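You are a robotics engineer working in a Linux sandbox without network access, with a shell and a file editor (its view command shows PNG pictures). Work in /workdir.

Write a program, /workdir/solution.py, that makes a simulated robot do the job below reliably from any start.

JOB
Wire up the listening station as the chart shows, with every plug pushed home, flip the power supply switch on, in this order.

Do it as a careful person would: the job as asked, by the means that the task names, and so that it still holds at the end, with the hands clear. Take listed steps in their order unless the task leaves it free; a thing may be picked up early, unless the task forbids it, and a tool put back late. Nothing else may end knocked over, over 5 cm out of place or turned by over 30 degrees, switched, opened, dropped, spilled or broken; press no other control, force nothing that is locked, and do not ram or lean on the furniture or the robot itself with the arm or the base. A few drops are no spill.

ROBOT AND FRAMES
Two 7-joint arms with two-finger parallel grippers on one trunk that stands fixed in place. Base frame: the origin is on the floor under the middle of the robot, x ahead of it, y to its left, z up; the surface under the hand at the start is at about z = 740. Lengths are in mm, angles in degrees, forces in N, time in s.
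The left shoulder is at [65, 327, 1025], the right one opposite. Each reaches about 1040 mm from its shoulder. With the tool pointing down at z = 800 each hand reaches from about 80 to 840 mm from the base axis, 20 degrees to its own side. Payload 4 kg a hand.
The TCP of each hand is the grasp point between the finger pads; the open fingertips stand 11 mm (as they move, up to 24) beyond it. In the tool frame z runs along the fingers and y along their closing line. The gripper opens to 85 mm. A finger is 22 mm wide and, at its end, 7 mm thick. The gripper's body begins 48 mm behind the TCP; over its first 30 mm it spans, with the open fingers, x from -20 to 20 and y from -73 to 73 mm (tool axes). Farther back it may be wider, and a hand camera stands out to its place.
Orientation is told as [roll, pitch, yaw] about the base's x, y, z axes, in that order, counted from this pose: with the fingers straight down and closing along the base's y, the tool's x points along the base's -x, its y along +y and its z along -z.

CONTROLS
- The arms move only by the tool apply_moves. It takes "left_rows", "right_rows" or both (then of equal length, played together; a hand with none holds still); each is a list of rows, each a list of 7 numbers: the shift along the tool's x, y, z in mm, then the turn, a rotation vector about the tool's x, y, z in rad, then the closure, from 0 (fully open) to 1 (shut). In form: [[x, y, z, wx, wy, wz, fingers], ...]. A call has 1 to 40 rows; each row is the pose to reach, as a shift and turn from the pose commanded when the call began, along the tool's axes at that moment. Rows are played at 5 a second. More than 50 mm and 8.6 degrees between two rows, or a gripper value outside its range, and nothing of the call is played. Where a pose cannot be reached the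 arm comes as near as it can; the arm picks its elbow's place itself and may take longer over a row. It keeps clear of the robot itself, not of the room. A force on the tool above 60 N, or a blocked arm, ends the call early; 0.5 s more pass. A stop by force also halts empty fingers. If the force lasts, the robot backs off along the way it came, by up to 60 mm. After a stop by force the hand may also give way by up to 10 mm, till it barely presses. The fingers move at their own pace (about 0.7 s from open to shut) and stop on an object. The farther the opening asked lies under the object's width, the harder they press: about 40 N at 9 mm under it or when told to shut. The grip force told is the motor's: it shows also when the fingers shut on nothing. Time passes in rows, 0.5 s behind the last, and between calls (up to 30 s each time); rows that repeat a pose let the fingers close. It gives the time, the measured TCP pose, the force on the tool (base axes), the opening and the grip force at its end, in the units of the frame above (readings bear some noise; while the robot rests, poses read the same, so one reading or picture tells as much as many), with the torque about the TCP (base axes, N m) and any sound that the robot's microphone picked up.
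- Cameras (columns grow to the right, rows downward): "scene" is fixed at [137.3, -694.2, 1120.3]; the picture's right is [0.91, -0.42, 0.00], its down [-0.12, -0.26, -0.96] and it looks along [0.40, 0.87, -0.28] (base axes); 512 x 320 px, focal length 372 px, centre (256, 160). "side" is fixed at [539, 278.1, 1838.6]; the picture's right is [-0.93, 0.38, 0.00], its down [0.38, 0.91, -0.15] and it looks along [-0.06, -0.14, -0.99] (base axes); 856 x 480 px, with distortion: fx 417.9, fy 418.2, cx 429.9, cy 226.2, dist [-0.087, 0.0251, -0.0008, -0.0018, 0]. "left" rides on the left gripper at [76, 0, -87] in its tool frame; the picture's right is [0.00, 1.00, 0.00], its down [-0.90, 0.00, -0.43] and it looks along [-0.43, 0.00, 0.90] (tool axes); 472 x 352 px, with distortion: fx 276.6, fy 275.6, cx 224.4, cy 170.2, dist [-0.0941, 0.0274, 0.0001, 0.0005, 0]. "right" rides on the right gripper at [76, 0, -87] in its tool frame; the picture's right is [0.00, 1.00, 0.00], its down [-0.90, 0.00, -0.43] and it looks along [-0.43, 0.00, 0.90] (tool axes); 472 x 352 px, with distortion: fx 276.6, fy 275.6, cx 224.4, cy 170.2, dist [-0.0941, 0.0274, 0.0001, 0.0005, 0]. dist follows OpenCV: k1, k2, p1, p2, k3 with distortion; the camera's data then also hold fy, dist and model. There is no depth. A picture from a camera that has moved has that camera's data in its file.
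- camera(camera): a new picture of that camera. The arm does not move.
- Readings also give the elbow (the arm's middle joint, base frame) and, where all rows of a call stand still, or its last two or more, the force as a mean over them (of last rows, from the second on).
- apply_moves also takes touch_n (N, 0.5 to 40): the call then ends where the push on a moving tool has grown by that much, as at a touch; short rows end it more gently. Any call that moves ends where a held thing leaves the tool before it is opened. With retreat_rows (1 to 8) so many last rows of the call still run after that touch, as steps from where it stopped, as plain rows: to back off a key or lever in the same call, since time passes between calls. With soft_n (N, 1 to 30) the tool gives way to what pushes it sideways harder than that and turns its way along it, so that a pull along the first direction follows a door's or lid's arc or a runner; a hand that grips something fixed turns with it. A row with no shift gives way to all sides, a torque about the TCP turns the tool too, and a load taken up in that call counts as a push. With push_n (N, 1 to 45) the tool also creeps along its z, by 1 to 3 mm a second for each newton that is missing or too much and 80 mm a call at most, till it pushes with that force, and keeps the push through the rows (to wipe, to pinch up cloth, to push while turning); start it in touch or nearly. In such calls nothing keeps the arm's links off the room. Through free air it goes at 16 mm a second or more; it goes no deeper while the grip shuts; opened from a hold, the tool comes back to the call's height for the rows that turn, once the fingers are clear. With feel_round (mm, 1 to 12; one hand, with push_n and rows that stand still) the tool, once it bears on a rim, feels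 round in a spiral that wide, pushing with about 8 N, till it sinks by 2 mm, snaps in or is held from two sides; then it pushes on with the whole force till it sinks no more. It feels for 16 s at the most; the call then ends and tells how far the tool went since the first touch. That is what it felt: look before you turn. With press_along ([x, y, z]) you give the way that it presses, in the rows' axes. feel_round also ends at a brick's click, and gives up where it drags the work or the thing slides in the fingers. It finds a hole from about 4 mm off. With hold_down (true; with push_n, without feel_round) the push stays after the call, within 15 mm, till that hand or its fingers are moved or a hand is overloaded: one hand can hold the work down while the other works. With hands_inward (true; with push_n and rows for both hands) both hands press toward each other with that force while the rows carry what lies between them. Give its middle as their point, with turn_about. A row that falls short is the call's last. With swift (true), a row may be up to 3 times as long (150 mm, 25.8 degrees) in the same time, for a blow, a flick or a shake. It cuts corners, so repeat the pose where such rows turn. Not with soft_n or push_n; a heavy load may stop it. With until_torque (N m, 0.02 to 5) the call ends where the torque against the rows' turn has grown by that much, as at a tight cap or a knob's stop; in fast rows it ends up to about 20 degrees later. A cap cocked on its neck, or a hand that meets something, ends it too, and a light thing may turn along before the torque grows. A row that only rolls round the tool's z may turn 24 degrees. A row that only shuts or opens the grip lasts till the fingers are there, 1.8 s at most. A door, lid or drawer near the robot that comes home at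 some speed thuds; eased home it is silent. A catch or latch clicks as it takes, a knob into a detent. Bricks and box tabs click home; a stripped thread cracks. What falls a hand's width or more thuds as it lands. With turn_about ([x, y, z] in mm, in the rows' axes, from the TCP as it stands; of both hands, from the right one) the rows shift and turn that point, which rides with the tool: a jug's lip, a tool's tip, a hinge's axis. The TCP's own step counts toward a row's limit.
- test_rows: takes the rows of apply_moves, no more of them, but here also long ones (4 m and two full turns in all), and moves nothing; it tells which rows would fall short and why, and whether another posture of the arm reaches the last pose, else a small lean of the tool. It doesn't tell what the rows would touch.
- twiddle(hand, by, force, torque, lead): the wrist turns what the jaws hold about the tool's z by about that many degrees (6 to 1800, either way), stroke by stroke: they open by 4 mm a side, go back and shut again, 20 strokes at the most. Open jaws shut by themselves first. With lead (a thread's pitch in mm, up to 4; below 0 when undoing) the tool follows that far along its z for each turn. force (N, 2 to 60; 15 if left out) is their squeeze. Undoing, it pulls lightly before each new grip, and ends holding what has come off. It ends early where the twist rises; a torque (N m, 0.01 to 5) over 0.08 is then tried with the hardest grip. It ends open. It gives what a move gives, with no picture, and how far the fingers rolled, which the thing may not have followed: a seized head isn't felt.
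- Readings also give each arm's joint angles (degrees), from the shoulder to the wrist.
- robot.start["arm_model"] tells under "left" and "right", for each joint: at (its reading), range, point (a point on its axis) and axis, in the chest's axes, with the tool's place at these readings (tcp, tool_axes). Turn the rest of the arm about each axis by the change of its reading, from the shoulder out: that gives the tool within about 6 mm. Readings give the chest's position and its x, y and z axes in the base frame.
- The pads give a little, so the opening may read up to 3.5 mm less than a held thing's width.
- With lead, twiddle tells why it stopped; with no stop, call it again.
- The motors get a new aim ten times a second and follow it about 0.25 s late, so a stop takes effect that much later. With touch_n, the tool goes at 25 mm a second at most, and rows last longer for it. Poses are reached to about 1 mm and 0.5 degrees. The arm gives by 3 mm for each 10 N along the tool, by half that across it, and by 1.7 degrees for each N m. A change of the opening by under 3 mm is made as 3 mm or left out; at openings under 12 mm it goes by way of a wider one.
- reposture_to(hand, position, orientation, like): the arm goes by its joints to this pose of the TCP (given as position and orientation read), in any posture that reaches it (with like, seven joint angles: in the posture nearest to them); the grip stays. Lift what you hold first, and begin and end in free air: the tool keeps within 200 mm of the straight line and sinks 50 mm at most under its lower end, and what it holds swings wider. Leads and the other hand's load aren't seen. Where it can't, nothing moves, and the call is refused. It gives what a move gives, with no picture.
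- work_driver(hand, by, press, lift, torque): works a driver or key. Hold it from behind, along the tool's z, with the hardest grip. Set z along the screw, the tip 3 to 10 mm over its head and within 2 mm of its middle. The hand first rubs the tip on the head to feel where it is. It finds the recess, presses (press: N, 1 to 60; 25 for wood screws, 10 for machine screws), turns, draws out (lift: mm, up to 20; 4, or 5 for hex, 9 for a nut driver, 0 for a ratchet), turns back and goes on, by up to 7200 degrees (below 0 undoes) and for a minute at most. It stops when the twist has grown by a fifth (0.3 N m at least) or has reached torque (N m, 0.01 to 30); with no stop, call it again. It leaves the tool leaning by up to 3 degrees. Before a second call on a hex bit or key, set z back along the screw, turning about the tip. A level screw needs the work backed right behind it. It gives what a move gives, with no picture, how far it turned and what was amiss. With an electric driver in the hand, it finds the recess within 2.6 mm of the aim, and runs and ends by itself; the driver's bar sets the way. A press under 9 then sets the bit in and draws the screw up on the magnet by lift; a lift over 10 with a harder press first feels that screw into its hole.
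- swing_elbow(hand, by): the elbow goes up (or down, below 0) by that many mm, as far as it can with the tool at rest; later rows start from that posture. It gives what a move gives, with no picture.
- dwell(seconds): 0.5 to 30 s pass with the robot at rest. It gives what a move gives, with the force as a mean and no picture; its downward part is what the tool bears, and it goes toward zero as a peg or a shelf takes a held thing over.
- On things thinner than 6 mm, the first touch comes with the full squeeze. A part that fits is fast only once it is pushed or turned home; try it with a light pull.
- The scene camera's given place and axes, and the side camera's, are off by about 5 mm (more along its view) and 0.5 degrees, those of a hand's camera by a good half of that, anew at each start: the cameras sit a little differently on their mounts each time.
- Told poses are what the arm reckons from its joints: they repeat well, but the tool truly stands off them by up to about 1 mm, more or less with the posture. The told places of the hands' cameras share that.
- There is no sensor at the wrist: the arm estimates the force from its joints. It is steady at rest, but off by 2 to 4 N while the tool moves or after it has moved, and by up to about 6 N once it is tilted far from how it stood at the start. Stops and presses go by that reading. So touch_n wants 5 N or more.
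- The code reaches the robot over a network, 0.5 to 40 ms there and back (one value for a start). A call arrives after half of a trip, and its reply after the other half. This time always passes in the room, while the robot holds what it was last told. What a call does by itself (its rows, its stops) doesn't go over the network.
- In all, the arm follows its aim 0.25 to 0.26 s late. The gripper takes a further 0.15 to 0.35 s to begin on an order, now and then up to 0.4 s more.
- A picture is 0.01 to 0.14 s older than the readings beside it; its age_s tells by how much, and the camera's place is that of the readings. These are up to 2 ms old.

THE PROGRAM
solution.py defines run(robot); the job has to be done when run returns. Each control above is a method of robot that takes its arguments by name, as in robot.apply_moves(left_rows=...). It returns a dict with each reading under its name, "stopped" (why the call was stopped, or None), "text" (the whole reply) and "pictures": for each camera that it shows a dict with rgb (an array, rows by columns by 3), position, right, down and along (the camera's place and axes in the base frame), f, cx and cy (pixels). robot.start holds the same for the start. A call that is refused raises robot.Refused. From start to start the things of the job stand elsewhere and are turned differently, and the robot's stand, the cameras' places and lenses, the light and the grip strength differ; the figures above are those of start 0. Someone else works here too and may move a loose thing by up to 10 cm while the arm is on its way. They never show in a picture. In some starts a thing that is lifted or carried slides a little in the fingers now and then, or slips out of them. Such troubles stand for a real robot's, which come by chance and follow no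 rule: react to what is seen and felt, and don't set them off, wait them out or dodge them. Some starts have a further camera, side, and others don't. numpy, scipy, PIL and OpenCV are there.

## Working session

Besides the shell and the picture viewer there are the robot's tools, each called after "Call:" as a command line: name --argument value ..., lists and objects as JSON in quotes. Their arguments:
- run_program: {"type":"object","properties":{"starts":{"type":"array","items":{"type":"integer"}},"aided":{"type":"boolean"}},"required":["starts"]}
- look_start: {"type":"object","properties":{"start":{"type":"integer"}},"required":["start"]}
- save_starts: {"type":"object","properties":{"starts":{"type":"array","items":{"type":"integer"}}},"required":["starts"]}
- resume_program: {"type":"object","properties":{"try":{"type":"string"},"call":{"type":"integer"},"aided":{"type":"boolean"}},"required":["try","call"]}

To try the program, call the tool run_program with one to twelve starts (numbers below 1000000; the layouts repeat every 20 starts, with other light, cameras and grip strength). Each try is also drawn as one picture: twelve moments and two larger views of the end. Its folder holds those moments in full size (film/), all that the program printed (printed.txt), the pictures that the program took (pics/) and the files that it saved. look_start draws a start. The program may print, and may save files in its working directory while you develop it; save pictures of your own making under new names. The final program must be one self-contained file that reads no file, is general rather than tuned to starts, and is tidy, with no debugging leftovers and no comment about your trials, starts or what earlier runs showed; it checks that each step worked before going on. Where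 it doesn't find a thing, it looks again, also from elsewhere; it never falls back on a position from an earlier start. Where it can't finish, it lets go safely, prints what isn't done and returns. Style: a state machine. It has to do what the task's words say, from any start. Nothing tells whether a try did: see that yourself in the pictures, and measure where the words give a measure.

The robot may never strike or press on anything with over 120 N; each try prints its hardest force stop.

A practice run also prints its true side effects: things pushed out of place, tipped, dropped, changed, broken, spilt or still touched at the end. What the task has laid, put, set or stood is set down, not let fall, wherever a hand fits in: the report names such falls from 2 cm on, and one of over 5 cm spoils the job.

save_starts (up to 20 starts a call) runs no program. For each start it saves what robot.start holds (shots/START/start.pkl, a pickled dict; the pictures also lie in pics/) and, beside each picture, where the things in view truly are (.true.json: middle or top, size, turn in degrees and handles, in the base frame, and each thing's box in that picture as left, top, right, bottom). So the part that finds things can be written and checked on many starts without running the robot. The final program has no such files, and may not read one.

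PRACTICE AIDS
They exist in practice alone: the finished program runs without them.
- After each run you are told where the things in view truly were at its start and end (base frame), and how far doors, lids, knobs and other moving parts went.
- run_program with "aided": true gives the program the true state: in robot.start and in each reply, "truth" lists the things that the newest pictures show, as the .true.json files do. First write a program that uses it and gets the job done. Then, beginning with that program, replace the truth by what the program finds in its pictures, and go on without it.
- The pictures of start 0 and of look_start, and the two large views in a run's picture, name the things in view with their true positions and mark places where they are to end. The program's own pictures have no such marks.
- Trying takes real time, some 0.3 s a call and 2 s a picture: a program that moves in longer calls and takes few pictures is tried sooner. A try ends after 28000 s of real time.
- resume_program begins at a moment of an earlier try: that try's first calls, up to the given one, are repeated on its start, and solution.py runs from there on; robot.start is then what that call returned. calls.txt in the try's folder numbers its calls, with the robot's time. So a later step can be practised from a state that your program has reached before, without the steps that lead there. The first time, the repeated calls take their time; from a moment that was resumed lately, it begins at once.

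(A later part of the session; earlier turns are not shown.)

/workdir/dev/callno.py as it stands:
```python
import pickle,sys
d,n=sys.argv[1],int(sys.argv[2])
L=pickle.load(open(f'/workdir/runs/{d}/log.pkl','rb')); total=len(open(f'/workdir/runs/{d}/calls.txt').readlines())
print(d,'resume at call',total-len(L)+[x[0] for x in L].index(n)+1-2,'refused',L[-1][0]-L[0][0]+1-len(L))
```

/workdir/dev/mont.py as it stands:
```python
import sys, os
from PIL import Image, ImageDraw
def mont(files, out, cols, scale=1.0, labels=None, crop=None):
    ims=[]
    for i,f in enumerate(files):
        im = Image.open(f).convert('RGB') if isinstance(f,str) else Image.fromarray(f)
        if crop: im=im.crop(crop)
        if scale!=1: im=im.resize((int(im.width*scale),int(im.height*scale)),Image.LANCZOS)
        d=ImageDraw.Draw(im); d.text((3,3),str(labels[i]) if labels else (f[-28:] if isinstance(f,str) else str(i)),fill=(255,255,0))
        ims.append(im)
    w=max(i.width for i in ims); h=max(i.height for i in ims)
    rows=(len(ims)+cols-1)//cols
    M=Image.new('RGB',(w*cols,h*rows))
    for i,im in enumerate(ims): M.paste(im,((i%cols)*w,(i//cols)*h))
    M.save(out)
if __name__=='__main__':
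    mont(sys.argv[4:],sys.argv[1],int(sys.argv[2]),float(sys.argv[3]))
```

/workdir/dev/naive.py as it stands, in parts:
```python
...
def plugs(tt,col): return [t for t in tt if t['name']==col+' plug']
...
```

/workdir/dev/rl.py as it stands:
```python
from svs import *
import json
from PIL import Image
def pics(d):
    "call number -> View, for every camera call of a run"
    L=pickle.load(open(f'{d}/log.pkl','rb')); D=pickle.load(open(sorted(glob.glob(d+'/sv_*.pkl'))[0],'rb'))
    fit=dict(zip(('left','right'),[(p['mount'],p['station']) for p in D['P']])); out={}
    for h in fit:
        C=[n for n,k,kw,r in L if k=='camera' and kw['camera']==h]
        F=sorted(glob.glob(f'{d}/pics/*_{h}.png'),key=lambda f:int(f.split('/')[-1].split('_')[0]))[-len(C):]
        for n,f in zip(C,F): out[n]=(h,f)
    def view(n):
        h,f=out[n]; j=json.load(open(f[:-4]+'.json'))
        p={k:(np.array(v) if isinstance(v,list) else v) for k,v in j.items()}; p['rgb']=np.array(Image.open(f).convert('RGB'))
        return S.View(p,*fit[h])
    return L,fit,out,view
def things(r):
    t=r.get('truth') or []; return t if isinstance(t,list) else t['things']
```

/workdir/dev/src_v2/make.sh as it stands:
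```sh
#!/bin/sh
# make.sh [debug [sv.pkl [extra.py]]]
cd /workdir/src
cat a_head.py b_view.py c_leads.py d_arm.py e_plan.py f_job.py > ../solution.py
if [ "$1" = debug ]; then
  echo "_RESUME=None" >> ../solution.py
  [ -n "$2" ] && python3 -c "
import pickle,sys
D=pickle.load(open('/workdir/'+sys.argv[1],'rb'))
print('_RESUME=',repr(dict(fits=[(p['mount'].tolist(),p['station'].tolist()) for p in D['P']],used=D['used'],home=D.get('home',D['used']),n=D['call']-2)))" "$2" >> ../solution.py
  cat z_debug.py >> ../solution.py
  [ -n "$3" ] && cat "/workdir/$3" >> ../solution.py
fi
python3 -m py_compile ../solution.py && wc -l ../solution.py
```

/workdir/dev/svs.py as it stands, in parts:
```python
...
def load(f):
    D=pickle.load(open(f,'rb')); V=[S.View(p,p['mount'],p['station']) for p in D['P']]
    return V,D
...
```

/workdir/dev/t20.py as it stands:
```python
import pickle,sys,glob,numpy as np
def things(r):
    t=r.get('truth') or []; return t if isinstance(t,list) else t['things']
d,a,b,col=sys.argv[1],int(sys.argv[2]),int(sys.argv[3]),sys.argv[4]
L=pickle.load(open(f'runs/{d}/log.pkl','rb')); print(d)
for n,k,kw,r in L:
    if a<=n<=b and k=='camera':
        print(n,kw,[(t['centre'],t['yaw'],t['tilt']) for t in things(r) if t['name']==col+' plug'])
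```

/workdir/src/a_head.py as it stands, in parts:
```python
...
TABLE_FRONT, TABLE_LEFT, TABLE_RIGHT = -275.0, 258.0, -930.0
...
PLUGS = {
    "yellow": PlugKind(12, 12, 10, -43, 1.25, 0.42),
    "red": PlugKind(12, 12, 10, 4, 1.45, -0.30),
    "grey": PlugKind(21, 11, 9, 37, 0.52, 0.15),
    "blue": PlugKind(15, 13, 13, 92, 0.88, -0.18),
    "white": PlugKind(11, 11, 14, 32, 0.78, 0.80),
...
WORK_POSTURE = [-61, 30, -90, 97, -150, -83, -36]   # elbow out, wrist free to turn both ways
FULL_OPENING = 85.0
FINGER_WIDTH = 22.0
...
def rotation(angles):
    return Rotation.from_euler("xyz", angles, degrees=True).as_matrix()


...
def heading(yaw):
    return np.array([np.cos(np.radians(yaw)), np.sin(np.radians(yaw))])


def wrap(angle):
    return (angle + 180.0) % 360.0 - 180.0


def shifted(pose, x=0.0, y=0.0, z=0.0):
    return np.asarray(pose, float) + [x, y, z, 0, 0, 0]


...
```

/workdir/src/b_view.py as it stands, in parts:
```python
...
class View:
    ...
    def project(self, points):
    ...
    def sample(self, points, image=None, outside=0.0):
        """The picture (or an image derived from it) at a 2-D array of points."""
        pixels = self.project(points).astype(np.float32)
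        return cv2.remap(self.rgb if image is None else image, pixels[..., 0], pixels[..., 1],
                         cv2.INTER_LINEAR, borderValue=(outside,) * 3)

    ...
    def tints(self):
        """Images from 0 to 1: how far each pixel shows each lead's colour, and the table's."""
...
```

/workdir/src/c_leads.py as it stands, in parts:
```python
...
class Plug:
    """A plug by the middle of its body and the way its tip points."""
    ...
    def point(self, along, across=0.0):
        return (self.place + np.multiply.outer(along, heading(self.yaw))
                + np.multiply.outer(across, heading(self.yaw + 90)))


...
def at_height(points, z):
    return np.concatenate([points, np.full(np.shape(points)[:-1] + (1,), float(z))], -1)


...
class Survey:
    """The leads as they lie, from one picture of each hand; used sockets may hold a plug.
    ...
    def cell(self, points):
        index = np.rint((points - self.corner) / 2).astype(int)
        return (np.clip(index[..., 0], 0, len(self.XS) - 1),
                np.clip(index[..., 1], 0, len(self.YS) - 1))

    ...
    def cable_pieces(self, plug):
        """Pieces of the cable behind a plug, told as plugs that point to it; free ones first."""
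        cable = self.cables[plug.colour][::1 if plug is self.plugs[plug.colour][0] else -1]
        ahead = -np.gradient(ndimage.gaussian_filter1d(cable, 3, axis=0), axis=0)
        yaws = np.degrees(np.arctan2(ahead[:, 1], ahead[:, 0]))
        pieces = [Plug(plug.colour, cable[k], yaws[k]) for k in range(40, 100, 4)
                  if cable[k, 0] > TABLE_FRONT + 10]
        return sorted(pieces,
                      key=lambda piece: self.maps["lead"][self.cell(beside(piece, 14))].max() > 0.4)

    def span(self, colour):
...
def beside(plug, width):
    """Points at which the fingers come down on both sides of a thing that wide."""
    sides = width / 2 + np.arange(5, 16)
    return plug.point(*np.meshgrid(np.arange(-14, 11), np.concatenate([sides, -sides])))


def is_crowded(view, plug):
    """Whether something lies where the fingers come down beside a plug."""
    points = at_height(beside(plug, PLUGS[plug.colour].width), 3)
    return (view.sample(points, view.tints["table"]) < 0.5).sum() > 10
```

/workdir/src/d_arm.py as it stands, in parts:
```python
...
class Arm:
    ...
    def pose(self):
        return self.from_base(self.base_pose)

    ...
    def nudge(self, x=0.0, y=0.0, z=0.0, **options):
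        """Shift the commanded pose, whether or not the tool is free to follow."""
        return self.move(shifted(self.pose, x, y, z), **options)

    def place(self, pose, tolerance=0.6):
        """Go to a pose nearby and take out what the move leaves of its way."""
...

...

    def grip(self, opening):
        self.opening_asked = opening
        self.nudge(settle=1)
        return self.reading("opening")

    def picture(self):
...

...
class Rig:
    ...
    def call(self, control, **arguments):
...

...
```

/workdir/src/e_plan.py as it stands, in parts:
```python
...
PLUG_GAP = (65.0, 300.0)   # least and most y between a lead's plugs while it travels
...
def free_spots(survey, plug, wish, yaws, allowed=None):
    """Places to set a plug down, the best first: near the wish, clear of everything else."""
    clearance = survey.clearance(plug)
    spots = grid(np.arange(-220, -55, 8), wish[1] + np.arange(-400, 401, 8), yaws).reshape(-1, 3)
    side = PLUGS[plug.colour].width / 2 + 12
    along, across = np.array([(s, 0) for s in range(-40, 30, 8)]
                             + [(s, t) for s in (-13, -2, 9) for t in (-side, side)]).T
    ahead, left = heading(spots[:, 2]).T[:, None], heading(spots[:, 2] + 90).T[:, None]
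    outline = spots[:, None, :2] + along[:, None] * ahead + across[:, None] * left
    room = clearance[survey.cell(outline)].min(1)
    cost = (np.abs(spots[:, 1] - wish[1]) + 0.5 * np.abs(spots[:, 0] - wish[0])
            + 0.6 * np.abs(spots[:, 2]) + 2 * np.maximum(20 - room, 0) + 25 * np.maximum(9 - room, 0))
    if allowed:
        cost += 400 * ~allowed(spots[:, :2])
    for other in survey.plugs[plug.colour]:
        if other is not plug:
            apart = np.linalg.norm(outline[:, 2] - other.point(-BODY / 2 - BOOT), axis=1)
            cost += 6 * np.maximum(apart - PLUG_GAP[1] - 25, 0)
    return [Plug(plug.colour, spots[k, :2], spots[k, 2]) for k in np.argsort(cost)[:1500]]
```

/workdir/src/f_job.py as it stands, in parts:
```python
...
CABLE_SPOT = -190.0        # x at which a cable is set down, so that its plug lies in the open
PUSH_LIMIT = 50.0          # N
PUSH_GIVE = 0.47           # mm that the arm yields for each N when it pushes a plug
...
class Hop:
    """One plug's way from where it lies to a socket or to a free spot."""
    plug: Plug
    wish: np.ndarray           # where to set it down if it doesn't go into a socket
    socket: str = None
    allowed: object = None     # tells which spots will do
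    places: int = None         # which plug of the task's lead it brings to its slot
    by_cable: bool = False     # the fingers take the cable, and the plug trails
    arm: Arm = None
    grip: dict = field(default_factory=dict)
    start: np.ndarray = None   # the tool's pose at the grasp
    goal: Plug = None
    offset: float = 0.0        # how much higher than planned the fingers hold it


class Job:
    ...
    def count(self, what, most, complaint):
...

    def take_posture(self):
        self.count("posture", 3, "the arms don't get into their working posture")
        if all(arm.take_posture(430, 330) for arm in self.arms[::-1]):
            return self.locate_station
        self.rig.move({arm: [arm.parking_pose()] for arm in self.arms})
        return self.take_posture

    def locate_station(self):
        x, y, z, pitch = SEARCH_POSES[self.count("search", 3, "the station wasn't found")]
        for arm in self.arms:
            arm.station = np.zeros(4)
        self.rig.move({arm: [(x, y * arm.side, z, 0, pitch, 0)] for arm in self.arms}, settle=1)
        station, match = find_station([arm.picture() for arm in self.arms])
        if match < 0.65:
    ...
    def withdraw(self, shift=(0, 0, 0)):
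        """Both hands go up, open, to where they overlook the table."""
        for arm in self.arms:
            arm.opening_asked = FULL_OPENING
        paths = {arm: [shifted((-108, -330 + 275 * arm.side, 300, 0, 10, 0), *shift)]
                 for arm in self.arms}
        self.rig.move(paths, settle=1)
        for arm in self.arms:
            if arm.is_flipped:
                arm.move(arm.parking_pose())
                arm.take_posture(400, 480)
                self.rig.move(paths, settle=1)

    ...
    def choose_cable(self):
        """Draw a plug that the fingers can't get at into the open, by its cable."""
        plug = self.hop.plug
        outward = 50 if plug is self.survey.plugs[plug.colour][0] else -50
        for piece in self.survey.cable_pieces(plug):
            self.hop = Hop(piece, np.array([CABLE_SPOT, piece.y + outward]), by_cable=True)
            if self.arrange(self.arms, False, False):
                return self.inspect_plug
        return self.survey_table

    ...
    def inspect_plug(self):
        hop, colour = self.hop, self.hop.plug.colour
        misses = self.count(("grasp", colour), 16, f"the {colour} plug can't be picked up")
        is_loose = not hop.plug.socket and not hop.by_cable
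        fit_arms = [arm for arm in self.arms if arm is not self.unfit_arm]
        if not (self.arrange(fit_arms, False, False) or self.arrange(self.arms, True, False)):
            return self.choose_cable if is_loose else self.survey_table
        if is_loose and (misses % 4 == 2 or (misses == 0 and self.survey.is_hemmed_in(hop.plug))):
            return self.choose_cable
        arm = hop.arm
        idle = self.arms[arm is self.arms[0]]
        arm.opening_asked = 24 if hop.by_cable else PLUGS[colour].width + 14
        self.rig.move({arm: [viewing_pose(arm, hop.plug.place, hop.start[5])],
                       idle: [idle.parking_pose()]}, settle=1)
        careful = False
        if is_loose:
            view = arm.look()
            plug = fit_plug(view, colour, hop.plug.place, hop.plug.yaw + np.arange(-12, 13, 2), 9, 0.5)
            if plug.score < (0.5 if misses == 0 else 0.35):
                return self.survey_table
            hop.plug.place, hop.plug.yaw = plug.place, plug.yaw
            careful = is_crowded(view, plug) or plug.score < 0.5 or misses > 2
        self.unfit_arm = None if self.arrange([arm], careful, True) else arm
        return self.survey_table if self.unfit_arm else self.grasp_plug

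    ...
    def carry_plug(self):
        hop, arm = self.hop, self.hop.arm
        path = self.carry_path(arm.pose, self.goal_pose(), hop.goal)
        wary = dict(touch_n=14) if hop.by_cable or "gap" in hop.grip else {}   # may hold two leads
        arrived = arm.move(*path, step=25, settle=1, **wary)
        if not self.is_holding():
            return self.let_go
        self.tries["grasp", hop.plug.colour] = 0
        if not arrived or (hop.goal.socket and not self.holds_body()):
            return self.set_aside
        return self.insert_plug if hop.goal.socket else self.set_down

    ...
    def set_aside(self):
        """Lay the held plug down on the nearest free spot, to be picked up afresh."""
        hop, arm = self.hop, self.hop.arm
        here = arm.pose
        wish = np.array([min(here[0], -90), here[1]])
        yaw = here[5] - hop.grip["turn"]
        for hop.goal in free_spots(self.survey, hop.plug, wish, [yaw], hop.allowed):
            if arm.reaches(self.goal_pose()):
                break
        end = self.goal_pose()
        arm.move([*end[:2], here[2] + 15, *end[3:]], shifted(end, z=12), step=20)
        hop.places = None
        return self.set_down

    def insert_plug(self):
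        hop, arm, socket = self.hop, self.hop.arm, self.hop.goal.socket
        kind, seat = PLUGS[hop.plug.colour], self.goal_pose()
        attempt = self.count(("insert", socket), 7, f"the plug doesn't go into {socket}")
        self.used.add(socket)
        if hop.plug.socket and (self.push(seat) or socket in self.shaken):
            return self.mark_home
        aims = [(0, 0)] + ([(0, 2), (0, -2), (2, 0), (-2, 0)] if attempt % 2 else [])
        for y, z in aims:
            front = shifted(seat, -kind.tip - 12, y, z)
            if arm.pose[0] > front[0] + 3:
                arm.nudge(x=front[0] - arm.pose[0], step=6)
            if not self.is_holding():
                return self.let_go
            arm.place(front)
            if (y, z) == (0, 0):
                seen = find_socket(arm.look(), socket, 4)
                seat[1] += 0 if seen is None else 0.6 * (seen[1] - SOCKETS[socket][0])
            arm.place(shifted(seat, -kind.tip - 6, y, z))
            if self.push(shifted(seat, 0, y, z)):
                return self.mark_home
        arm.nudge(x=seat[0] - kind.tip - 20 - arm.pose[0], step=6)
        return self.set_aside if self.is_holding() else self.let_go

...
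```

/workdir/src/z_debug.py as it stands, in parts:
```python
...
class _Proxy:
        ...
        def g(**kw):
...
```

Call:
resume_program --try "019_start1013" --call 25

```text
start 1013: the program ran to its end; ended at 62 s after 3 calls; force stops 0; side effects: none; picture: runs/022_start1013/film.png
truly, at the start (base frame, mm): yellow lead middle [404.0, 146.0, 742.0]; yellow plug middle [507.0, 175.0, 746.0], turned -81.0 degrees; yellow plug middle [517.0, 108.0, 746.0], turned -81.0 degrees; red lead middle [361.0, -254.0, 742.0]; red plug middle [441.0, -171.0, 746.0], turned -61.0 degrees; red plug middle [474.0, -230.0, 746.0], turned -61.0 degrees; grey lead middle [401.0, 343.0, 742.0]; grey plug middle [516.0, 338.0, 745.0], turned -110.0 degrees; grey plug middle [493.0, 274.0, 745.0], turned -110.0 degrees; blue lead middle [421.0, -410.0, 743.0]; blue plug middle [524.0, -355.0, 746.0], turned -79.0 degrees; blue plug middle [537.0, -422.0, 746.0], turned -79.0 degrees; white lead middle [317.0, -22.0, 742.0]; white plug middle [404.0, 58.0, 745.0], turned -64.0 degrees; white plug middle [434.0, -4.0, 745.0], turned -64.0 degrees; power supply switch middle [622.0, 335.0, 804.0], turned to -12.0 degrees (shut -12.0, open 12.0)
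truly, at the end (base frame, mm): yellow lead middle [404.0, 146.0, 742.0]; yellow plug middle [507.0, 175.0, 746.0], turned -81.0 degrees; yellow plug middle [517.0, 108.0, 746.0], turned -81.0 degrees; red lead middle [361.0, -254.0, 742.0]; red plug middle [441.0, -171.0, 746.0], turned -61.0 degrees; red plug middle [474.0, -230.0, 746.0], turned -61.0 degrees; grey lead middle [401.0, 343.0, 742.0]; grey plug middle [516.0, 338.0, 745.0], turned -110.0 degrees; grey plug middle [493.0, 274.0, 745.0], turned -110.0 degrees; blue lead middle [421.0, -410.0, 743.0]; blue plug middle [524.0, -355.0, 746.0], turned -79.0 degrees; blue plug middle [537.0, -422.0, 746.0], turned -79.0 degrees; white lead middle [317.0, -22.0, 742.0]; white plug middle [404.0, 58.0, 745.0], turned -64.0 degrees; white plug middle [434.0, -4.0, 745.0], turned -64.0 degrees; power supply switch middle [622.0, 335.0, 804.0], turned to -12.0 degrees (shut -12.0, open 12.0)
truly, parts that move: power supply switch turns from -12 (shut) to 12 (open) degrees: -12 at the start, -12 to -12 on the way, -12 at the end
[400, -480, 1080] it found no way there; nothing moved
[400, -480, 1080] it found no way there; nothing moved
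[430, -330, 1080] ok [-54.8, 29.1, -86.4, 90.0, -150.6, -88.4, -32.0] 61.9
```

```bash
cd /workdir; python3 - <<'E'
def edit(p,pairs):
    s=open(p).read()
    for a,b in pairs:
        assert s.count(a)==1,(p,a,s.count(a))
        s=s.replace(a,b)
    open(p,'w').write(s)
s=open('src/d_arm.py').read()
a=s.index('    def take_posture'); b=s.index('    def grip(')
s=s[:a]+'''    def take_posture(self):
        """Get into the working posture, wherever a way leads. Tells whether that was done."""
        for x, y, z in POSTURE_PLACES:
            try:
                self.rig.reply = self.rig.call("reposture_to", hand=self.name, like=WORK_POSTURE,
                                               position=[x, y * self.side, z], orientation=[0, 0, 0])
            except self.rig.robot.Refused:
                continue
            if not self.is_flipped:
                return True
        return False

'''+s[b:]
open('src/d_arm.py','w').write(s)
edit('src/a_head.py',[("FULL_OPENING = 85.0","POSTURE_PLACES = [(430, 330, 1080), (400, 480, 1080), (470, 400, 1120), (370, 380, 1130)]\nFULL_OPENING = 85.0")])
edit('src/f_job.py',[("arm.take_posture(430, 330)","arm.take_posture()"),("arm.take_posture(400, 480)","arm.take_posture()"),
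 ("shifted(end, z=12), step=20)","shifted(end, z=12), touch_n=SNAG)"),
 ('''dict(touch_n=14) if hop.by_cable or "gap" in hop.grip else {}   # may hold two leads''','''dict(touch_n=SNAG) if hop.by_cable or "gap" in hop.grip else {}'''),
 ("PUSH_LIMIT = 50.0","SNAG = 14.0                # N at which a hand that may have caught a second lead stops\nPUSH_LIMIT = 50.0")])
edit('src/c_leads.py',[("    socket: str = None\n","    socket: str = None\n    trailing: float = 0.0   # for a piece of cable: the length from it to the plug\n"),
 ('''        pieces = [Plug(plug.colour, cable[k], yaws[k]) for k in range(40, 100, 4)
                  if cable[k, 0] > TABLE_FRONT + 10]
        return sorted(pieces,
                      key=lambda piece: self.maps["lead"][self.cell(beside(piece, 14))].max() > 0.4)
''','''        pieces = [Plug(plug.colour, cable[k], yaws[k], trailing=2.0 * k - 20)
                  for k in range(40, 100, 4) if cable[k, 0] > TABLE_FRONT + 10]
        jaws = np.meshgrid(np.arange(-16, 13), np.arange(-22, 23))
        return sorted(pieces, key=lambda piece: piece.trailing / 3
                      + self.maps["lead"][self.cell(piece.point(*jaws))].sum())
''')])
edit('src/e_plan.py',[("for t in (-side, side)]).T","for t in np.linspace(-side, side, 5)]).T"),
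 ("apart - PLUG_GAP[1] - 25","apart + plug.trailing - PLUG_GAP[1] - 25")])
E
grep -n "beside(" src/*.py; python3 dev/callno.py 019_start6004 423; src/make.sh debug runs/019_start6004/sv_423.pkl
```

```text
src/c_leads.py:235:        fingers = beside(plug, PLUGS[plug.colour].width).reshape(-1, 2)
src/c_leads.py:270:def beside(plug, width):
src/c_leads.py:278:    points = at_height(beside(plug, PLUGS[plug.colour].width), 3)
019_start6004 resume at call 421 refused 0
1475 ../solution.py
```

Call:
resume_program --try "019_start6004" --call 421 --aided true

```text
start 6004: the program ran to its end; ended at 1108 s after 430 calls; force stops 0; side effects: none; picture: runs/023_start6004/film.png
truly, at the start (base frame, mm): yellow lead middle [444.0, 141.0, 746.0]; yellow plug middle [534.0, 219.0, 746.0], turned -66.0 degrees; yellow plug middle [562.0, 157.0, 746.0], turned -66.0 degrees; red lead middle [350.0, -126.0, 742.0]; red plug middle [428.0, -41.0, 746.0], turned -59.0 degrees; red plug middle [463.0, -99.0, 746.0], turned -59.0 degrees; grey lead middle [431.0, 442.0, 742.0]; grey plug middle [546.0, 447.0, 745.0], turned -104.0 degrees; grey plug middle [529.0, 382.0, 745.0], turned -104.0 degrees; blue lead middle [429.0, -342.0, 743.0]; blue plug middle [534.0, -291.0, 746.0], turned -81.0 degrees; blue plug middle [545.0, -358.0, 746.0], turned -81.0 degrees; white lead middle [392.0, 107.0, 742.0]; white plug middle [509.0, 108.0, 745.0], turned -106.0 degrees; white plug middle [490.0, 42.0, 745.0], turned -106.0 degrees; power supply switch middle [672.0, 385.0, 804.0], turned to -12.0 degrees (shut -12.0, open 12.0)
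truly, at the end (base frame, mm): yellow lead middle [504.0, 332.0, 755.0]; yellow plug middle [616.0, 411.0, 770.0], turned -90.0 degrees; yellow plug middle [616.0, 256.0, 770.0], turned -90.0 degrees; red lead middle [513.0, 197.0, 756.0]; red plug middle [601.0, 319.0, 746.0], turned -112.0 degrees; red plug middle [615.0, 116.0, 770.0], turned -90.0 degrees; grey lead middle [495.0, 149.0, 757.0]; grey plug middle [559.0, 193.0, 751.0], turned -113.0 degrees; grey plug middle [615.0, 74.0, 770.0], turned -91.0 degrees; blue lead middle [507.0, -54.0, 753.0]; blue plug middle [617.0, 30.0, 770.0], turned -90.0 degrees; blue plug middle [618.0, -130.0, 770.0], turned -90.0 degrees; white lead middle [514.0, -165.0, 752.0]; white plug middle [618.0, -52.0, 770.0], turned -90.0 degrees; white plug middle [618.0, -280.0, 770.0], turned -90.0 degrees; power supply switch middle [672.0, 385.0, 804.0], turned to -12.0 degrees (shut -12.0, open 12.0)
truly, parts that move: power supply switch turns from -12 (shut) to 12 (open) degrees: -12 at the start, -12 to -12 on the way, -12 at the end
hops 12 clasps 0 switch 0 odd 43
582s #429    grasp -> let_go opening 36.5 dz 16.5 F [2, -2, 7]
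594s #439    grasp -> let_go opening 35.6 dz 21.2 F [-2, 1, 2]
600s sv444 h9  | None grey [-62, -25, 54] -> screen video l  choose_cable
600s #444 choose_cable -> inspect_plug
608s #449    grasp -> carry_plug opening 3.2 dz 0.4 F [0, 1, 2]
615s #450    carry -> set_down opening 3.2 F [0, -1, 2]
Not done: red plug in supply out B, grey plug in screen video, power supply switched on
```

```bash
cd /workdir; cut -c1-200 runs/023_start6004/dbg.txt | head -100; ls runs/023_start6004/sv_* | wc -l
```

```text
579s sv424 h9  | None grey [-62, -24, 53] -> [-68, -186, 0] l {'tilt': 0, 'gap': 5.0, 'along': -2} 
 582s #429    grasp -> let_go opening 36.5 dz 16.5 F [2, -2, 7]
591s sv434 h9  | None grey [-63, -25, 56] -> [-68, -186, 0] l {'tilt': 0, 'gap': 5.0, 'along': 7} 
 594s #439    grasp -> let_go opening 35.6 dz 21.2 F [-2, 1, 2]
600s sv444 h9  | None grey [-62, -25, 54] -> screen video l  choose_cable
 600s #444 choose_cable -> inspect_plug
603s sv444 h9  | None grey~ [-142, -93, 43] -> [-60, -91, 25] l  
 608s #449    grasp -> carry_plug opening 3.2 dz 0.4 F [0, 1, 2]
 615s #450    carry -> set_down opening 3.2 F [0, -1, 2]
623s sv458 h9  | None grey [-45, -14, 90] -> None None  choose_cable
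 623s #458 choose_cable -> inspect_plug
627s sv458 h9  | None grey~ [-54, -71, 45] -> [-124, -61, 25] l  
 632s #463    grasp -> carry_plug opening 2.7 dz 0.4 F [1, 1, 1]
 640s #464    carry -> set_down opening 2.7 F [0, 0, 2]
652s sv472 h9 [('grey', [-66, -36], 0.54)] | None grey [-68, -36, 56] -> screen video l  
 660s #479    carry -> insert_plug opening 21.3 F [-2, 19, 1]
      ! call 481 stopped in row 3 (left hand): the arm was blocked; the commanded pose is now the measured one [] None
      ! call 486 stopped in row 5 (left hand): the arm was blocked; the commanded pose is now the measured one [] None
      push False dy 0.0 yz [20.3, 2.8] yaw 2 tilt 74 [(-11.2, -2, 6, 1)]
 672s #488 set_aside -> set_down
      ! call 489 None [] pop
690s sv502 h8 ['g>r', 'g>r', 'r>g'] | None grey [-82, -191, -22] -> screen video l  
      push False dy 0.0 yz [1.2, 6.8] yaw 0 tilt 67 [(-9.0, -12, 1, 5), (-9.4, -21, 1, 7), (-9.2, -29, 2, 8), (-8.5, -36, 1, 7), (-7.5, -36, 0, 5), (-6.7, -38, 1, 7), (-6.3, -38, 2, 6), (-5.4, -38, 2,
      push False dy 0.0 yz [1.2, 6.8] yaw 0 tilt 67 [(-3.5, -2, 1, 4), (-3.8, -10, 1, 5), (-3.7, -20, 3, 7), (-3.6, -28, 2, 5), (-3.1, -36, 3, 6), (1.0, -35, 2, 4), (4.1, -35, 1, 3), (4.2, -37, 2, 5),
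      push False dy 0.0 yz [1.2, 6.8] yaw 0 tilt 67 [(-2.5, 0, -1, 1), (1.7, -2, -2, 2), (1.2, -12, -1, 4), (1.0, -20, 0, 5), (1.0, -30, 2, 7), (1.1, -37, 1, 6), (1.6, -38, 3, 7), (1.9, -38, 3, 5), (2
      push False dy 2.0 yz [1.2, 6.8] yaw 0 tilt 67 [(-2.9, -1, -1, 1), (2.1, -1, -1, 2), (1.8, -9, 0, 5), (1.4, -21, 2, 6), (1.4, -27, 1, 7), (1.7, -35, 2, 6), (2.0, -37, 3, 6), (2.3, -37, 2, 6), (2.
      push False dy -2.0 yz [1.2, 6.8] yaw 0 tilt 67 [(-2.4, 0, 0, 2), (2.7, -1, -1, 2), (2.4, -10, 0, 4), (1.8, -21, 1, 7), (1.5, -30, 1, 8), (1.8, -37, 2, 8), (2.2, -38, 3, 7), (2.7, -38, 4, 7), (2.
 771s #573 set_aside -> set_down
784s sv581 h8 ['g>r', 'g>r', 'r>g'] | None grey [-77, -185, -15] -> screen video l  
      push False dy 0.2 yz [0.2, 5.8] yaw -1 tilt 66 [(-9.0, -10, 2, 3), (-9.4, -20, 2, 6), (-9.7, -31, 3, 6), (-9.8, -36, 4, 6), (-10.0, -38, 5, 7), (-9.7, -38, 4, 7), (-9.4, -37, 4, 6), (2.4, -32, -
 806s #601 set_aside -> set_down
818s sv609 h8 ['g>r', 'g>r', 'r>g'] | None grey [-74, -181, -15] -> screen video l  
      push False dy 0.2 yz [0.2, 6.8] yaw 0 tilt 65 [(-8.3, -8, -1, 2), (-8.6, -18, 1, 5), (-8.8, -28, 2, 6), (-9.0, -34, 2, 7), (-9.2, -35, 2, 7), (-8.7, -36, 2, 6), (-3.7, -30, 1, -1), (4.1, -38, 2,
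      push False dy 0.2 yz [0.2, 6.8] yaw 0 tilt 65 [(-3.3, -2, 0, 1), (2.0, -3, 0, 2), (4.2, -8, 0, 3), (3.9, -17, 2, 4), (3.7, -26, 3, 6), (4.0, -35, 3, 6), (4.2, -37, 1, 5), (4.3, -37, 1, 3), (4.2,
      push False dy 0.2 yz [0.2, 6.8] yaw 0 tilt 65 [(-3.1, -2, 0, -1), (2.3, -1, 0, 0), (4.2, -5, 0, 1), (3.9, -16, 1, 6), (3.8, -26, 2, 6), (3.9, -33, 3, 7), (4.2, -37, 2, 7), (4.3, -37, 2, 6), (4.2
      push False dy 2.2 yz [0.2, 6.8] yaw 0 tilt 65 [(-3.2, -1, 0, 1), (1.8, -2, -1, 2), (4.3, -6, 0, 4), (4.0, -18, 2, 7), (3.6, -25, 2, 7), (3.8, -34, 3, 7), (4.1, -36, 2, 6), (4.3, -36, 2, 5), (4.2
      push False dy -1.8 yz [0.2, 6.8] yaw 0 tilt 65 [(-3.5, 0, 0, 0), (1.5, 0, 0, 1), (4.0, -4, 0, 2), (3.8, -15, 0, 3), (3.7, -24, 1, 4), (3.9, -32, 2, 6), (4.2, -38, 3, 6), (4.4, -38, 2, 5), (4.0, 
 902s #683 set_aside -> set_down
914s sv691 h8 ['g>r', 'g>r', 'r>g'] | None grey [-82, -193, -28] -> screen video l  
      ! call 712 stopped in row 2 (left hand): the arm was blocked; the commanded pose is now the measured one [] None
      push False dy 0.2 yz [0.2, 6.8] yaw 0 tilt 66 [(-8.3, -10, 0, 4), (-8.7, -19, 2, 6), (-8.9, -28, 1, 6), (-9.2, -34, 2, 8), (-9.3, -34, 1, 8), (-8.9, -35, 2, 8), (-8.4, -35, 3, 6), (-8.4, -2, 1, 
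 940s #714 set_aside -> set_down
952s sv722 h8 ['g>r', 'g>r', 'r>g'] | None grey [-64, -183, -14] -> screen video l  
      push False dy 0.2 yz [0.2, 5.8] yaw 0 tilt 65 [(-8.7, -11, 3, 3), (-9.0, -20, 2, 4), (-9.2, -30, 2, 6), (-9.4, -34, 2, 6), (-9.6, -35, 2, 7), (-9.2, -36, 4, 8), (-8.8, -35, 3, 7), (4.3, -33, 1, 
      push False dy 0.2 yz [0.2, 5.8] yaw 0 tilt 65 [(-2.9, 0, -2, 1), (1.9, 0, -2, 1), (3.9, -8, -1, 3), (3.8, -17, 1, 5), (3.6, -26, 2, 6), (3.7, -36, 2, 7), (4.0, -37, 2, 6), (4.2, -36, 2, 5), (4.0
      push False dy 0.2 yz [0.2, 5.8] yaw 0 tilt 65 [(-2.3, -1, -1, 0), (2.3, -1, -1, 0), (4.0, -8, 0, 3), (3.7, -17, 1, 4), (3.6, -26, 2, 7), (3.8, -35, 2, 7), (4.0, -36, 1, 6), (4.2, -35, 1, 4), (4.
      push False dy 2.2 yz [0.2, 5.8] yaw 0 tilt 65 [(-2.9, -1, 0, 1), (1.8, -1, 0, 1), (4.1, -6, 0, 2), (3.9, -17, 2, 5), (3.7, -26, 3, 8), (3.9, -34, 4, 6), (4.2, -37, 3, 7), (4.3, -36, 2, 5), (3.8,
      push False dy -1.8 yz [0.2, 5.8] yaw 0 tilt 65 [(-2.7, 1, 0, 1), (1.7, 1, 0, 1), (4.1, -5, 2, 2), (3.9, -16, 2, 6), (3.7, -24, 2, 6), (3.9, -34, 3, 7), (4.2, -36, 2, 6), (4.4, -35, 2, 5), (4.3, 
1041s #801 set_aside -> set_down
1053s sv809 h8 ['g>r', 'g>r', 'r>g'] | None grey [-78, -192, -27] -> screen video l  
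      ! call 827 stopped in row 3 (left hand): the arm was blocked; the commanded pose is now the measured one [] None
      push False dy 0.2 yz [1.2, 5.8] yaw 0 tilt 65 [(-7.6, -10, 1, 5), (-8.3, -19, 2, 6), (-8.4, -30, 3, 7), (-8.7, -34, 2, 8), (-8.9, -35, 4, 7), (-8.6, -35, 4, 7), (-7.9, -2, 0, 1)]
1076s #829 set_aside -> set_down
1089s sv837 h8 ['g>r', 'g>r', 'r>g'] | None grey [-65, -185, -16] -> screen video l  
Stopping: the plug doesn't go into screen video
12
```

```bash
cd /workdir; python3 dev/svs.py runs/023_start6004 444 458 472 502 581 837; python3 dev/t20.py 023_start6004 440 505 grey | cut -c1-170
```

```text
023_start6004
443 {'camera': 'left'} [([568.0, 360.0, 745.0], -34.0, 90), ([615.0, 74.0, 771.0], -91.0, 88)]
444 {'camera': 'right'} [([568.0, 360.0, 745.0], -34.0, 90), ([615.0, 74.0, 771.0], -91.0, 88)]
457 {'camera': 'left'} [([586.0, 371.0, 745.0], 0.0, 90), ([615.0, 75.0, 770.0], -92.0, 89)]
458 {'camera': 'right'} [([586.0, 371.0, 745.0], 0.0, 90), ([615.0, 75.0, 770.0], -92.0, 89)]
471 {'camera': 'left'} [([564.0, 351.0, 750.0], -33.0, 74), ([615.0, 75.0, 770.0], -92.0, 90)]
472 {'camera': 'right'} [([564.0, 351.0, 750.0], -33.0, 74), ([615.0, 75.0, 770.0], -92.0, 90)]
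474 {'camera': 'left'} [([564.0, 351.0, 750.0], -33.0, 74), ([615.0, 75.0, 770.0], -92.0, 90)]
482 {'camera': 'left'} [([591.0, 220.0, 772.0], -88.0, 74), ([615.0, 75.0, 770.0], -92.0, 90)]
495 {'camera': 'left'} [([548.0, 194.0, 751.0], -111.0, 67), ([615.0, 74.0, 770.0], -90.0, 90)]
496 {'camera': 'right'} [([548.0, 194.0, 751.0], -111.0, 67), ([615.0, 74.0, 770.0], -90.0, 90)]
498 {'camera': 'left'} [([548.0, 194.0, 751.0], -111.0, 67), ([615.0, 74.0, 770.0], -90.0, 90)]
499 {'camera': 'right'} [([548.0, 194.0, 751.0], -111.0, 67), ([615.0, 74.0, 770.0], -90.0, 90)]
501 {'camera': 'left'} [([548.0, 194.0, 751.0], -111.0, 67), ([615.0, 74.0, 770.0], -90.0, 90)]
502 {'camera': 'right'} [([548.0, 194.0, 751.0], -111.0, 67), ([615.0, 74.0, 770.0], -90.0, 90)]
504 {'camera': 'left'} [([548.0, 194.0, 751.0], -111.0, 67), ([615.0, 74.0, 770.0], -90.0, 90)]
```

View /workdir/dev/m.png

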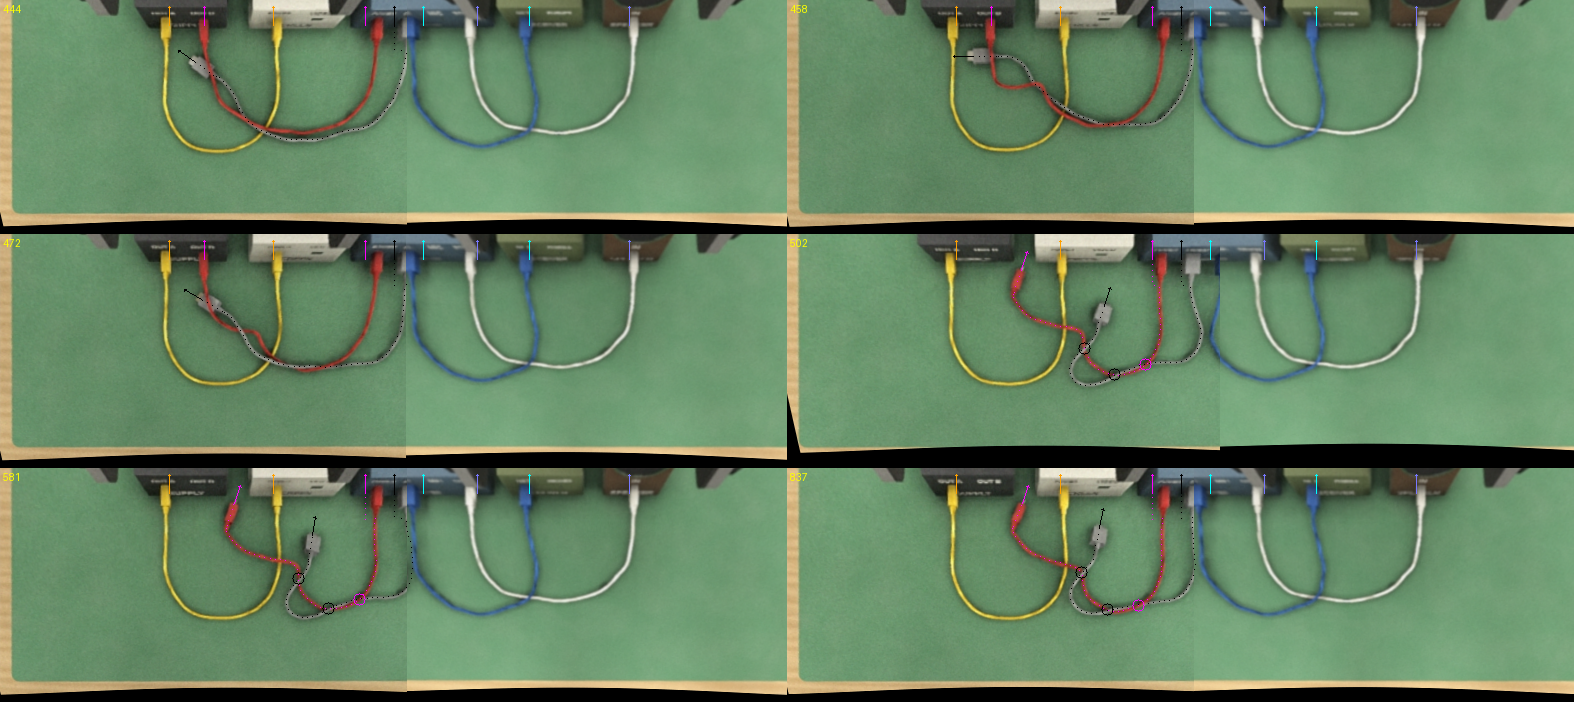

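```bash
cd /workdir; cat > dev/t22.py <<'E'
from rl import *
import re
def covered(view,plug):
    pts=S.at_height(plug.point(*np.meshgrid(np.arange(-26,15),np.arange(-2,3))),9)
    T={c:view.sample(pts,view.tints[c]) for c in S.PLUGS}
    own=T.pop(plug.colour)
    return {c:int(((t>0.5)&(t>2*own)).sum()) for c,t in T.items()}
ims=[];lab=[];N=0
for d in sys.argv[1:]:
    try: L,fit,out,view=pics(d)
    except Exception as e: continue
    for i,(n,k,kw,r) in enumerate(L[:-1]):
        if k=='camera' and L[i+1][1]=='test_rows':
            h=kw['camera']; v=view(n); st=fit[h][1]
            tool=np.array([x for x in L[:i] if x[1]=='apply_moves'][-1][3][h+'_position'])
            op=[x for x in L[:i] if x[1]=='apply_moves'][-1][3][h+'_opening']
            best=None
            for t in things(r):
                if t['name'].endswith('plug') and t['centre'][2]<760:
                    col=t['name'].split()[0]; c=(np.array(t['centre'],float)-st[:3])@S.rotation([0,0,st[3]]); yaw=S.wrap(t['yaw']+90)
                    p=S.Plug(col,c[:2]+S.heading(yaw)*(5-S.PLUGS[col].tip/2),yaw)
                    dist=np.linalg.norm(v.project([*p.place,7])-[224,230])
                    if best is None or dist<best[0]: best=(dist,p)
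            p=best[1]; c=covered(v,p); N+=1
            if max(c.values())>2:
                u,w=v.project([*p.place,7]).astype(int); im=np.pad(v.picture['rgb'],((60,60),(60,60),(0,0)))[w:w+120,u:u+120]
                ims.append(cv2.resize(im,None,fx=1.5,fy=1.5)); lab.append(f"{d[12:]} {n} {p.colour[0]} "+' '.join(k[0]+str(x) for k,x in c.items() if x))
print(N,len(ims)); mont(ims[:48],'dev/m.png',8,1,labels=lab)
E
python3 dev/t22.py runs/019_* runs/017_* runs/020_* runs/023_*
```

```text
490 43
```

View /workdir/dev/m.png

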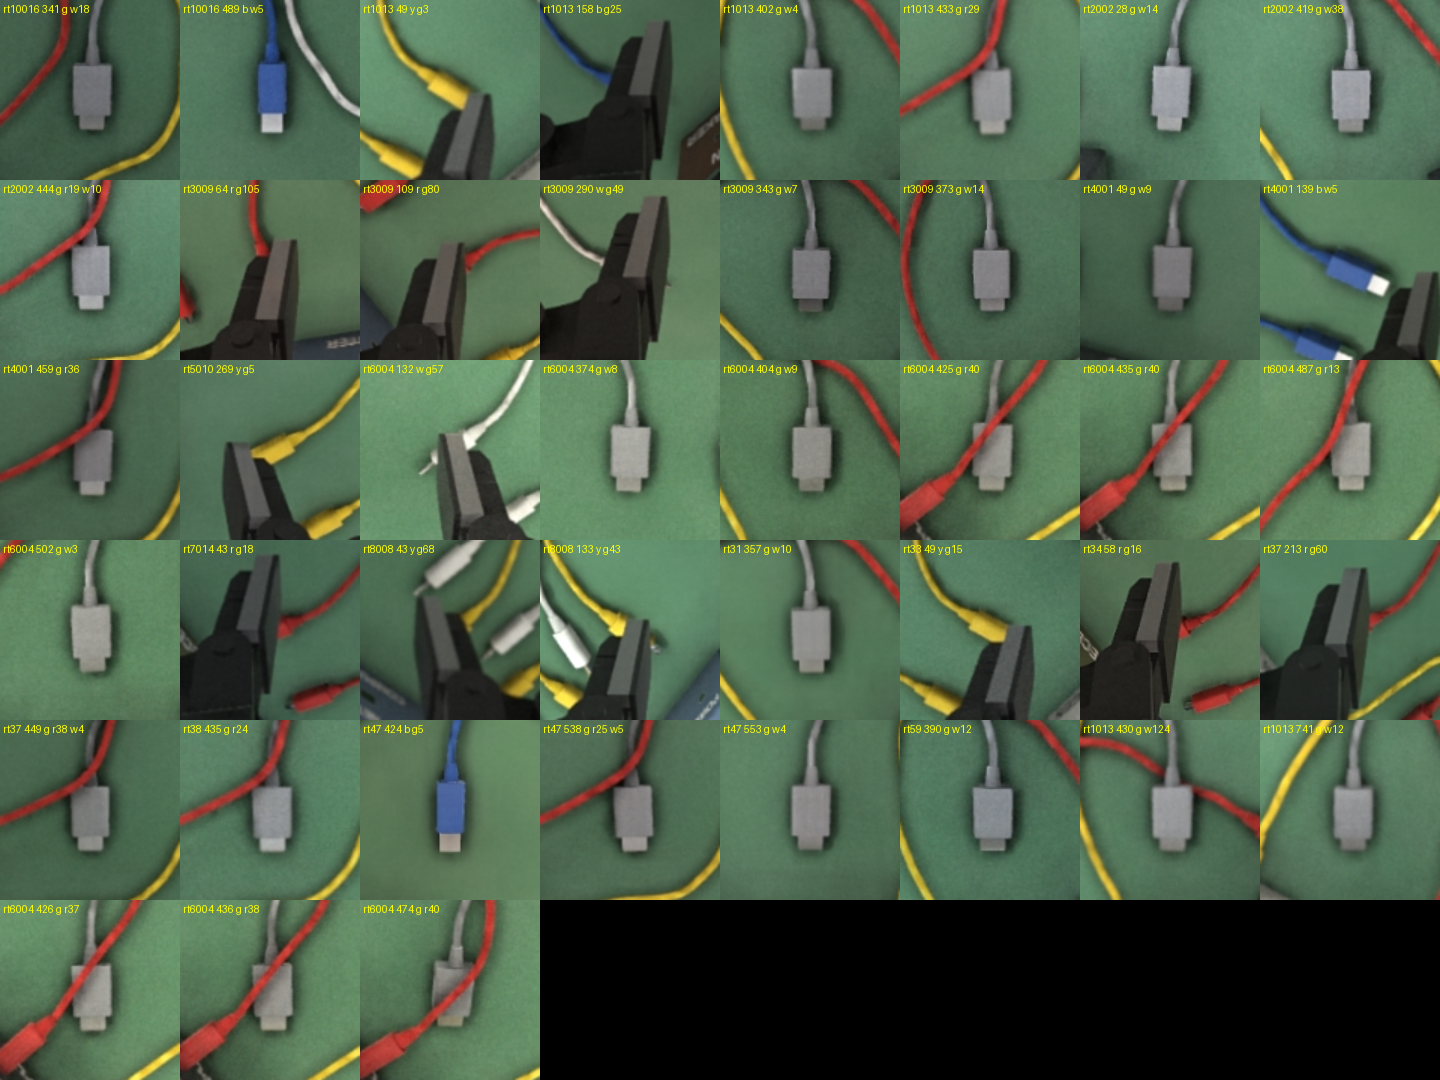

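```bash
cd /workdir; python3 - <<'E'
def edit(p,pairs):
    s=open(p).read()
    for a,b in pairs:
        assert s.count(a)==1,(p,a,s.count(a))
        s=s.replace(a,b)
    open(p,'w').write(s)
edit('src/c_leads.py',[('''        jaws = np.meshgrid(np.arange(-16, 13), np.arange(-22, 23))
        return sorted(pieces, key=lambda piece: piece.trailing / 3
                      + self.maps["lead"][self.cell(piece.point(*jaws))].sum())
''','''        jaws = np.meshgrid(np.arange(-16, 13), np.arange(-19, 20))
        clutter = 3 * self.maps["lead"] - 2 * self.maps[plug.colour]
        return sorted(pieces, key=lambda piece: piece.trailing / 3
                      + clutter[self.cell(piece.point(*jaws))].sum())
'''),
('''def is_crowded(view, plug):''','''def is_covered(view, plug):
    """Whether a lead of a clearly different colour runs across a plug."""
    points = at_height(plug.point(*np.meshgrid(np.arange(-26, 15), np.arange(-2, 3))), 9)
    foreign = sum(view.tints[colour] for colour, kind in PLUGS.items()
                  if abs(kind.hue - PLUGS[plug.colour].hue) > 15)
    return (view.sample(points, foreign - view.tints[plug.colour]) > 0.45).sum() > 10


def is_crowded(view, plug):''')])
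edit('src/f_job.py',[('''            self.hop = Hop(piece, np.array([CABLE_SPOT, piece.y + outward]), by_cable=True)
''','''            self.hop = Hop(piece, np.array([CABLE_SPOT, piece.y + outward]), by_cable=True,
                           allowed=lambda spots: cdist(spots, [plug.place])[:, 0] > piece.trailing + 50)
'''),
('''            careful = is_crowded(view, plug) or plug.score < 0.5 or misses > 2
''','''            covered = is_covered(view, plug)
            if covered and misses == 0:
                return self.choose_cable
            careful = covered or is_crowded(view, plug) or plug.score < 0.5 or misses > 2
'''),
('''        """Lay the held plug down on the nearest free spot, to be picked up afresh."""
        hop, arm = self.hop, self.hop.arm
        here = arm.pose
        wish = np.array([min(here[0], -90), here[1]])
''','''        """Lay the held plug down nearby, on another spot each time, to be picked up afresh."""
        hop, arm = self.hop, self.hop.arm
        here = arm.pose
        x, y = ASIDE_SPOTS[self.tries["set aside", hop.plug.colour] % len(ASIDE_SPOTS)]
        self.tries["set aside", hop.plug.colour] += 1
        wish = np.array([x, here[1] + y])
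'''),
("SNAG = 14.0","ASIDE_SPOTS = [(-150, 0), (-260, 0), (-200, -70), (-200, 70), (-80, 0)]   # x, shift in y\nSNAG = 14.0"),
('''                return self.mark_home
        arm.nudge(x=seat[0] - kind.tip - 20''','''                return self.mark_home
            if arm.pose[0] > seat[0]:   # the plug has slid back in the fingers
                break
        arm.nudge(x=seat[0] - kind.tip - 20''')])
E
src/make.sh debug runs/019_start6004/sv_423.pkl; cat > dev/t23.py <<'E'
from svs import *
for d,n,wish in (('019_start6004',387,(-100,-14)),('019_start1013',385,(-100,-14)),('019_start4001',414,(-100,-14))):
    V,D=load(f'runs/{d}/sv_{n}.pkl'); sv=S.Survey(V,D['used']); p,o=sv.plugs['grey']
    print(d,p.place.round(),o.place.round(),[(g.place.round().tolist(),g.yaw) for g in S.free_spots(sv,p,np.array(wish,float),[-25,0,25],lambda s:s[:,1]-o.y>50)[:4]])
E
python3 dev/t23.py
```

```text
1493 ../solution.py
019_start6004 [-70. 215.] [-77. -80.] [([-100.0, 74.0], np.float64(0.0)), ([-100.0, 82.0], np.float64(0.0)), ([-108.0, 82.0], np.float64(0.0)), ([-108.0, 74.0], np.float64(0.0))]
019_start1013 [-69. 215.] [-76. -79.] [([-116.0, 2.0], np.float64(0.0)), ([-108.0, 10.0], np.float64(0.0)), ([-116.0, 10.0], np.float64(0.0)), ([-116.0, 2.0], np.float64(25.0))]
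019_start4001 [-68. 216.] [-73. -82.] [([-108.0, 2.0], np.float64(25.0)), ([-100.0, 90.0], np.float64(0.0)), ([-100.0, 82.0], np.float64(0.0)), ([-108.0, 90.0], np.float64(0.0))]
```

Call:
resume_program --try "019_start6004" --call 421 --aided true

```text
start 6004: the program ran to its end; ended at 670 s after 77 calls; force stops 0; side effects: none; picture: runs/024_start6004/film.png
truly, at the start (base frame, mm): yellow lead middle [444.0, 141.0, 746.0]; yellow plug middle [534.0, 219.0, 746.0], turned -66.0 degrees; yellow plug middle [562.0, 157.0, 746.0], turned -66.0 degrees; red lead middle [350.0, -126.0, 742.0]; red plug middle [428.0, -41.0, 746.0], turned -59.0 degrees; red plug middle [463.0, -99.0, 746.0], turned -59.0 degrees; grey lead middle [431.0, 442.0, 742.0]; grey plug middle [546.0, 447.0, 745.0], turned -104.0 degrees; grey plug middle [529.0, 382.0, 745.0], turned -104.0 degrees; blue lead middle [429.0, -342.0, 743.0]; blue plug middle [534.0, -291.0, 746.0], turned -81.0 degrees; blue plug middle [545.0, -358.0, 746.0], turned -81.0 degrees; white lead middle [392.0, 107.0, 742.0]; white plug middle [509.0, 108.0, 745.0], turned -106.0 degrees; white plug middle [490.0, 42.0, 745.0], turned -106.0 degrees; power supply switch middle [672.0, 385.0, 804.0], turned to -12.0 degrees (shut -12.0, open 12.0)
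truly, at the end (base frame, mm): yellow lead middle [504.0, 335.0, 756.0]; yellow plug middle [616.0, 411.0, 770.0], turned -90.0 degrees; yellow plug middle [616.0, 256.0, 770.0], turned -90.0 degrees; red lead middle [514.0, 233.0, 758.0]; red plug middle [615.0, 359.0, 771.0], turned -90.0 degrees; red plug middle [615.0, 117.0, 770.0], turned -92.0 degrees; grey lead middle [505.0, 136.0, 754.0]; grey plug middle [615.0, 200.0, 770.0], turned -90.0 degrees; grey plug middle [615.0, 75.0, 770.0], turned -92.0 degrees; blue lead middle [507.0, -54.0, 753.0]; blue plug middle [617.0, 30.0, 770.0], turned -90.0 degrees; blue plug middle [618.0, -130.0, 770.0], turned -90.0 degrees; white lead middle [514.0, -165.0, 752.0]; white plug middle [618.0, -52.0, 770.0], turned -90.0 degrees; white plug middle [618.0, -280.0, 770.0], turned -90.0 degrees; power supply switch middle [673.0, 385.0, 804.0], turned to 12.0 degrees (shut -12.0, open 12.0)
truly, parts that move: power supply switch turns from -12 (shut) to 12 (open) degrees: -12 at the start, -12 to 12 on the way, 12 at the end
hops 4 clasps 0 switch 2 odd 8
580s sv424 h9  | None grey [-62, -25, 53] -> screen video l  choose_cable
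580s #426 choose_cable -> inspect_plug
585s #430    grasp -> let_go opening 24.0 dz 2.7 F [-2, -1, 6]
593s sv437 h9  | None grey [-62, -24, 54] -> screen video l  choose_cable
593s #437 choose_cable -> inspect_plug
599s #441    grasp -> let_go opening 24.3 dz 2.7 F [-1, 0, 8]
Wired up and switched on.
```

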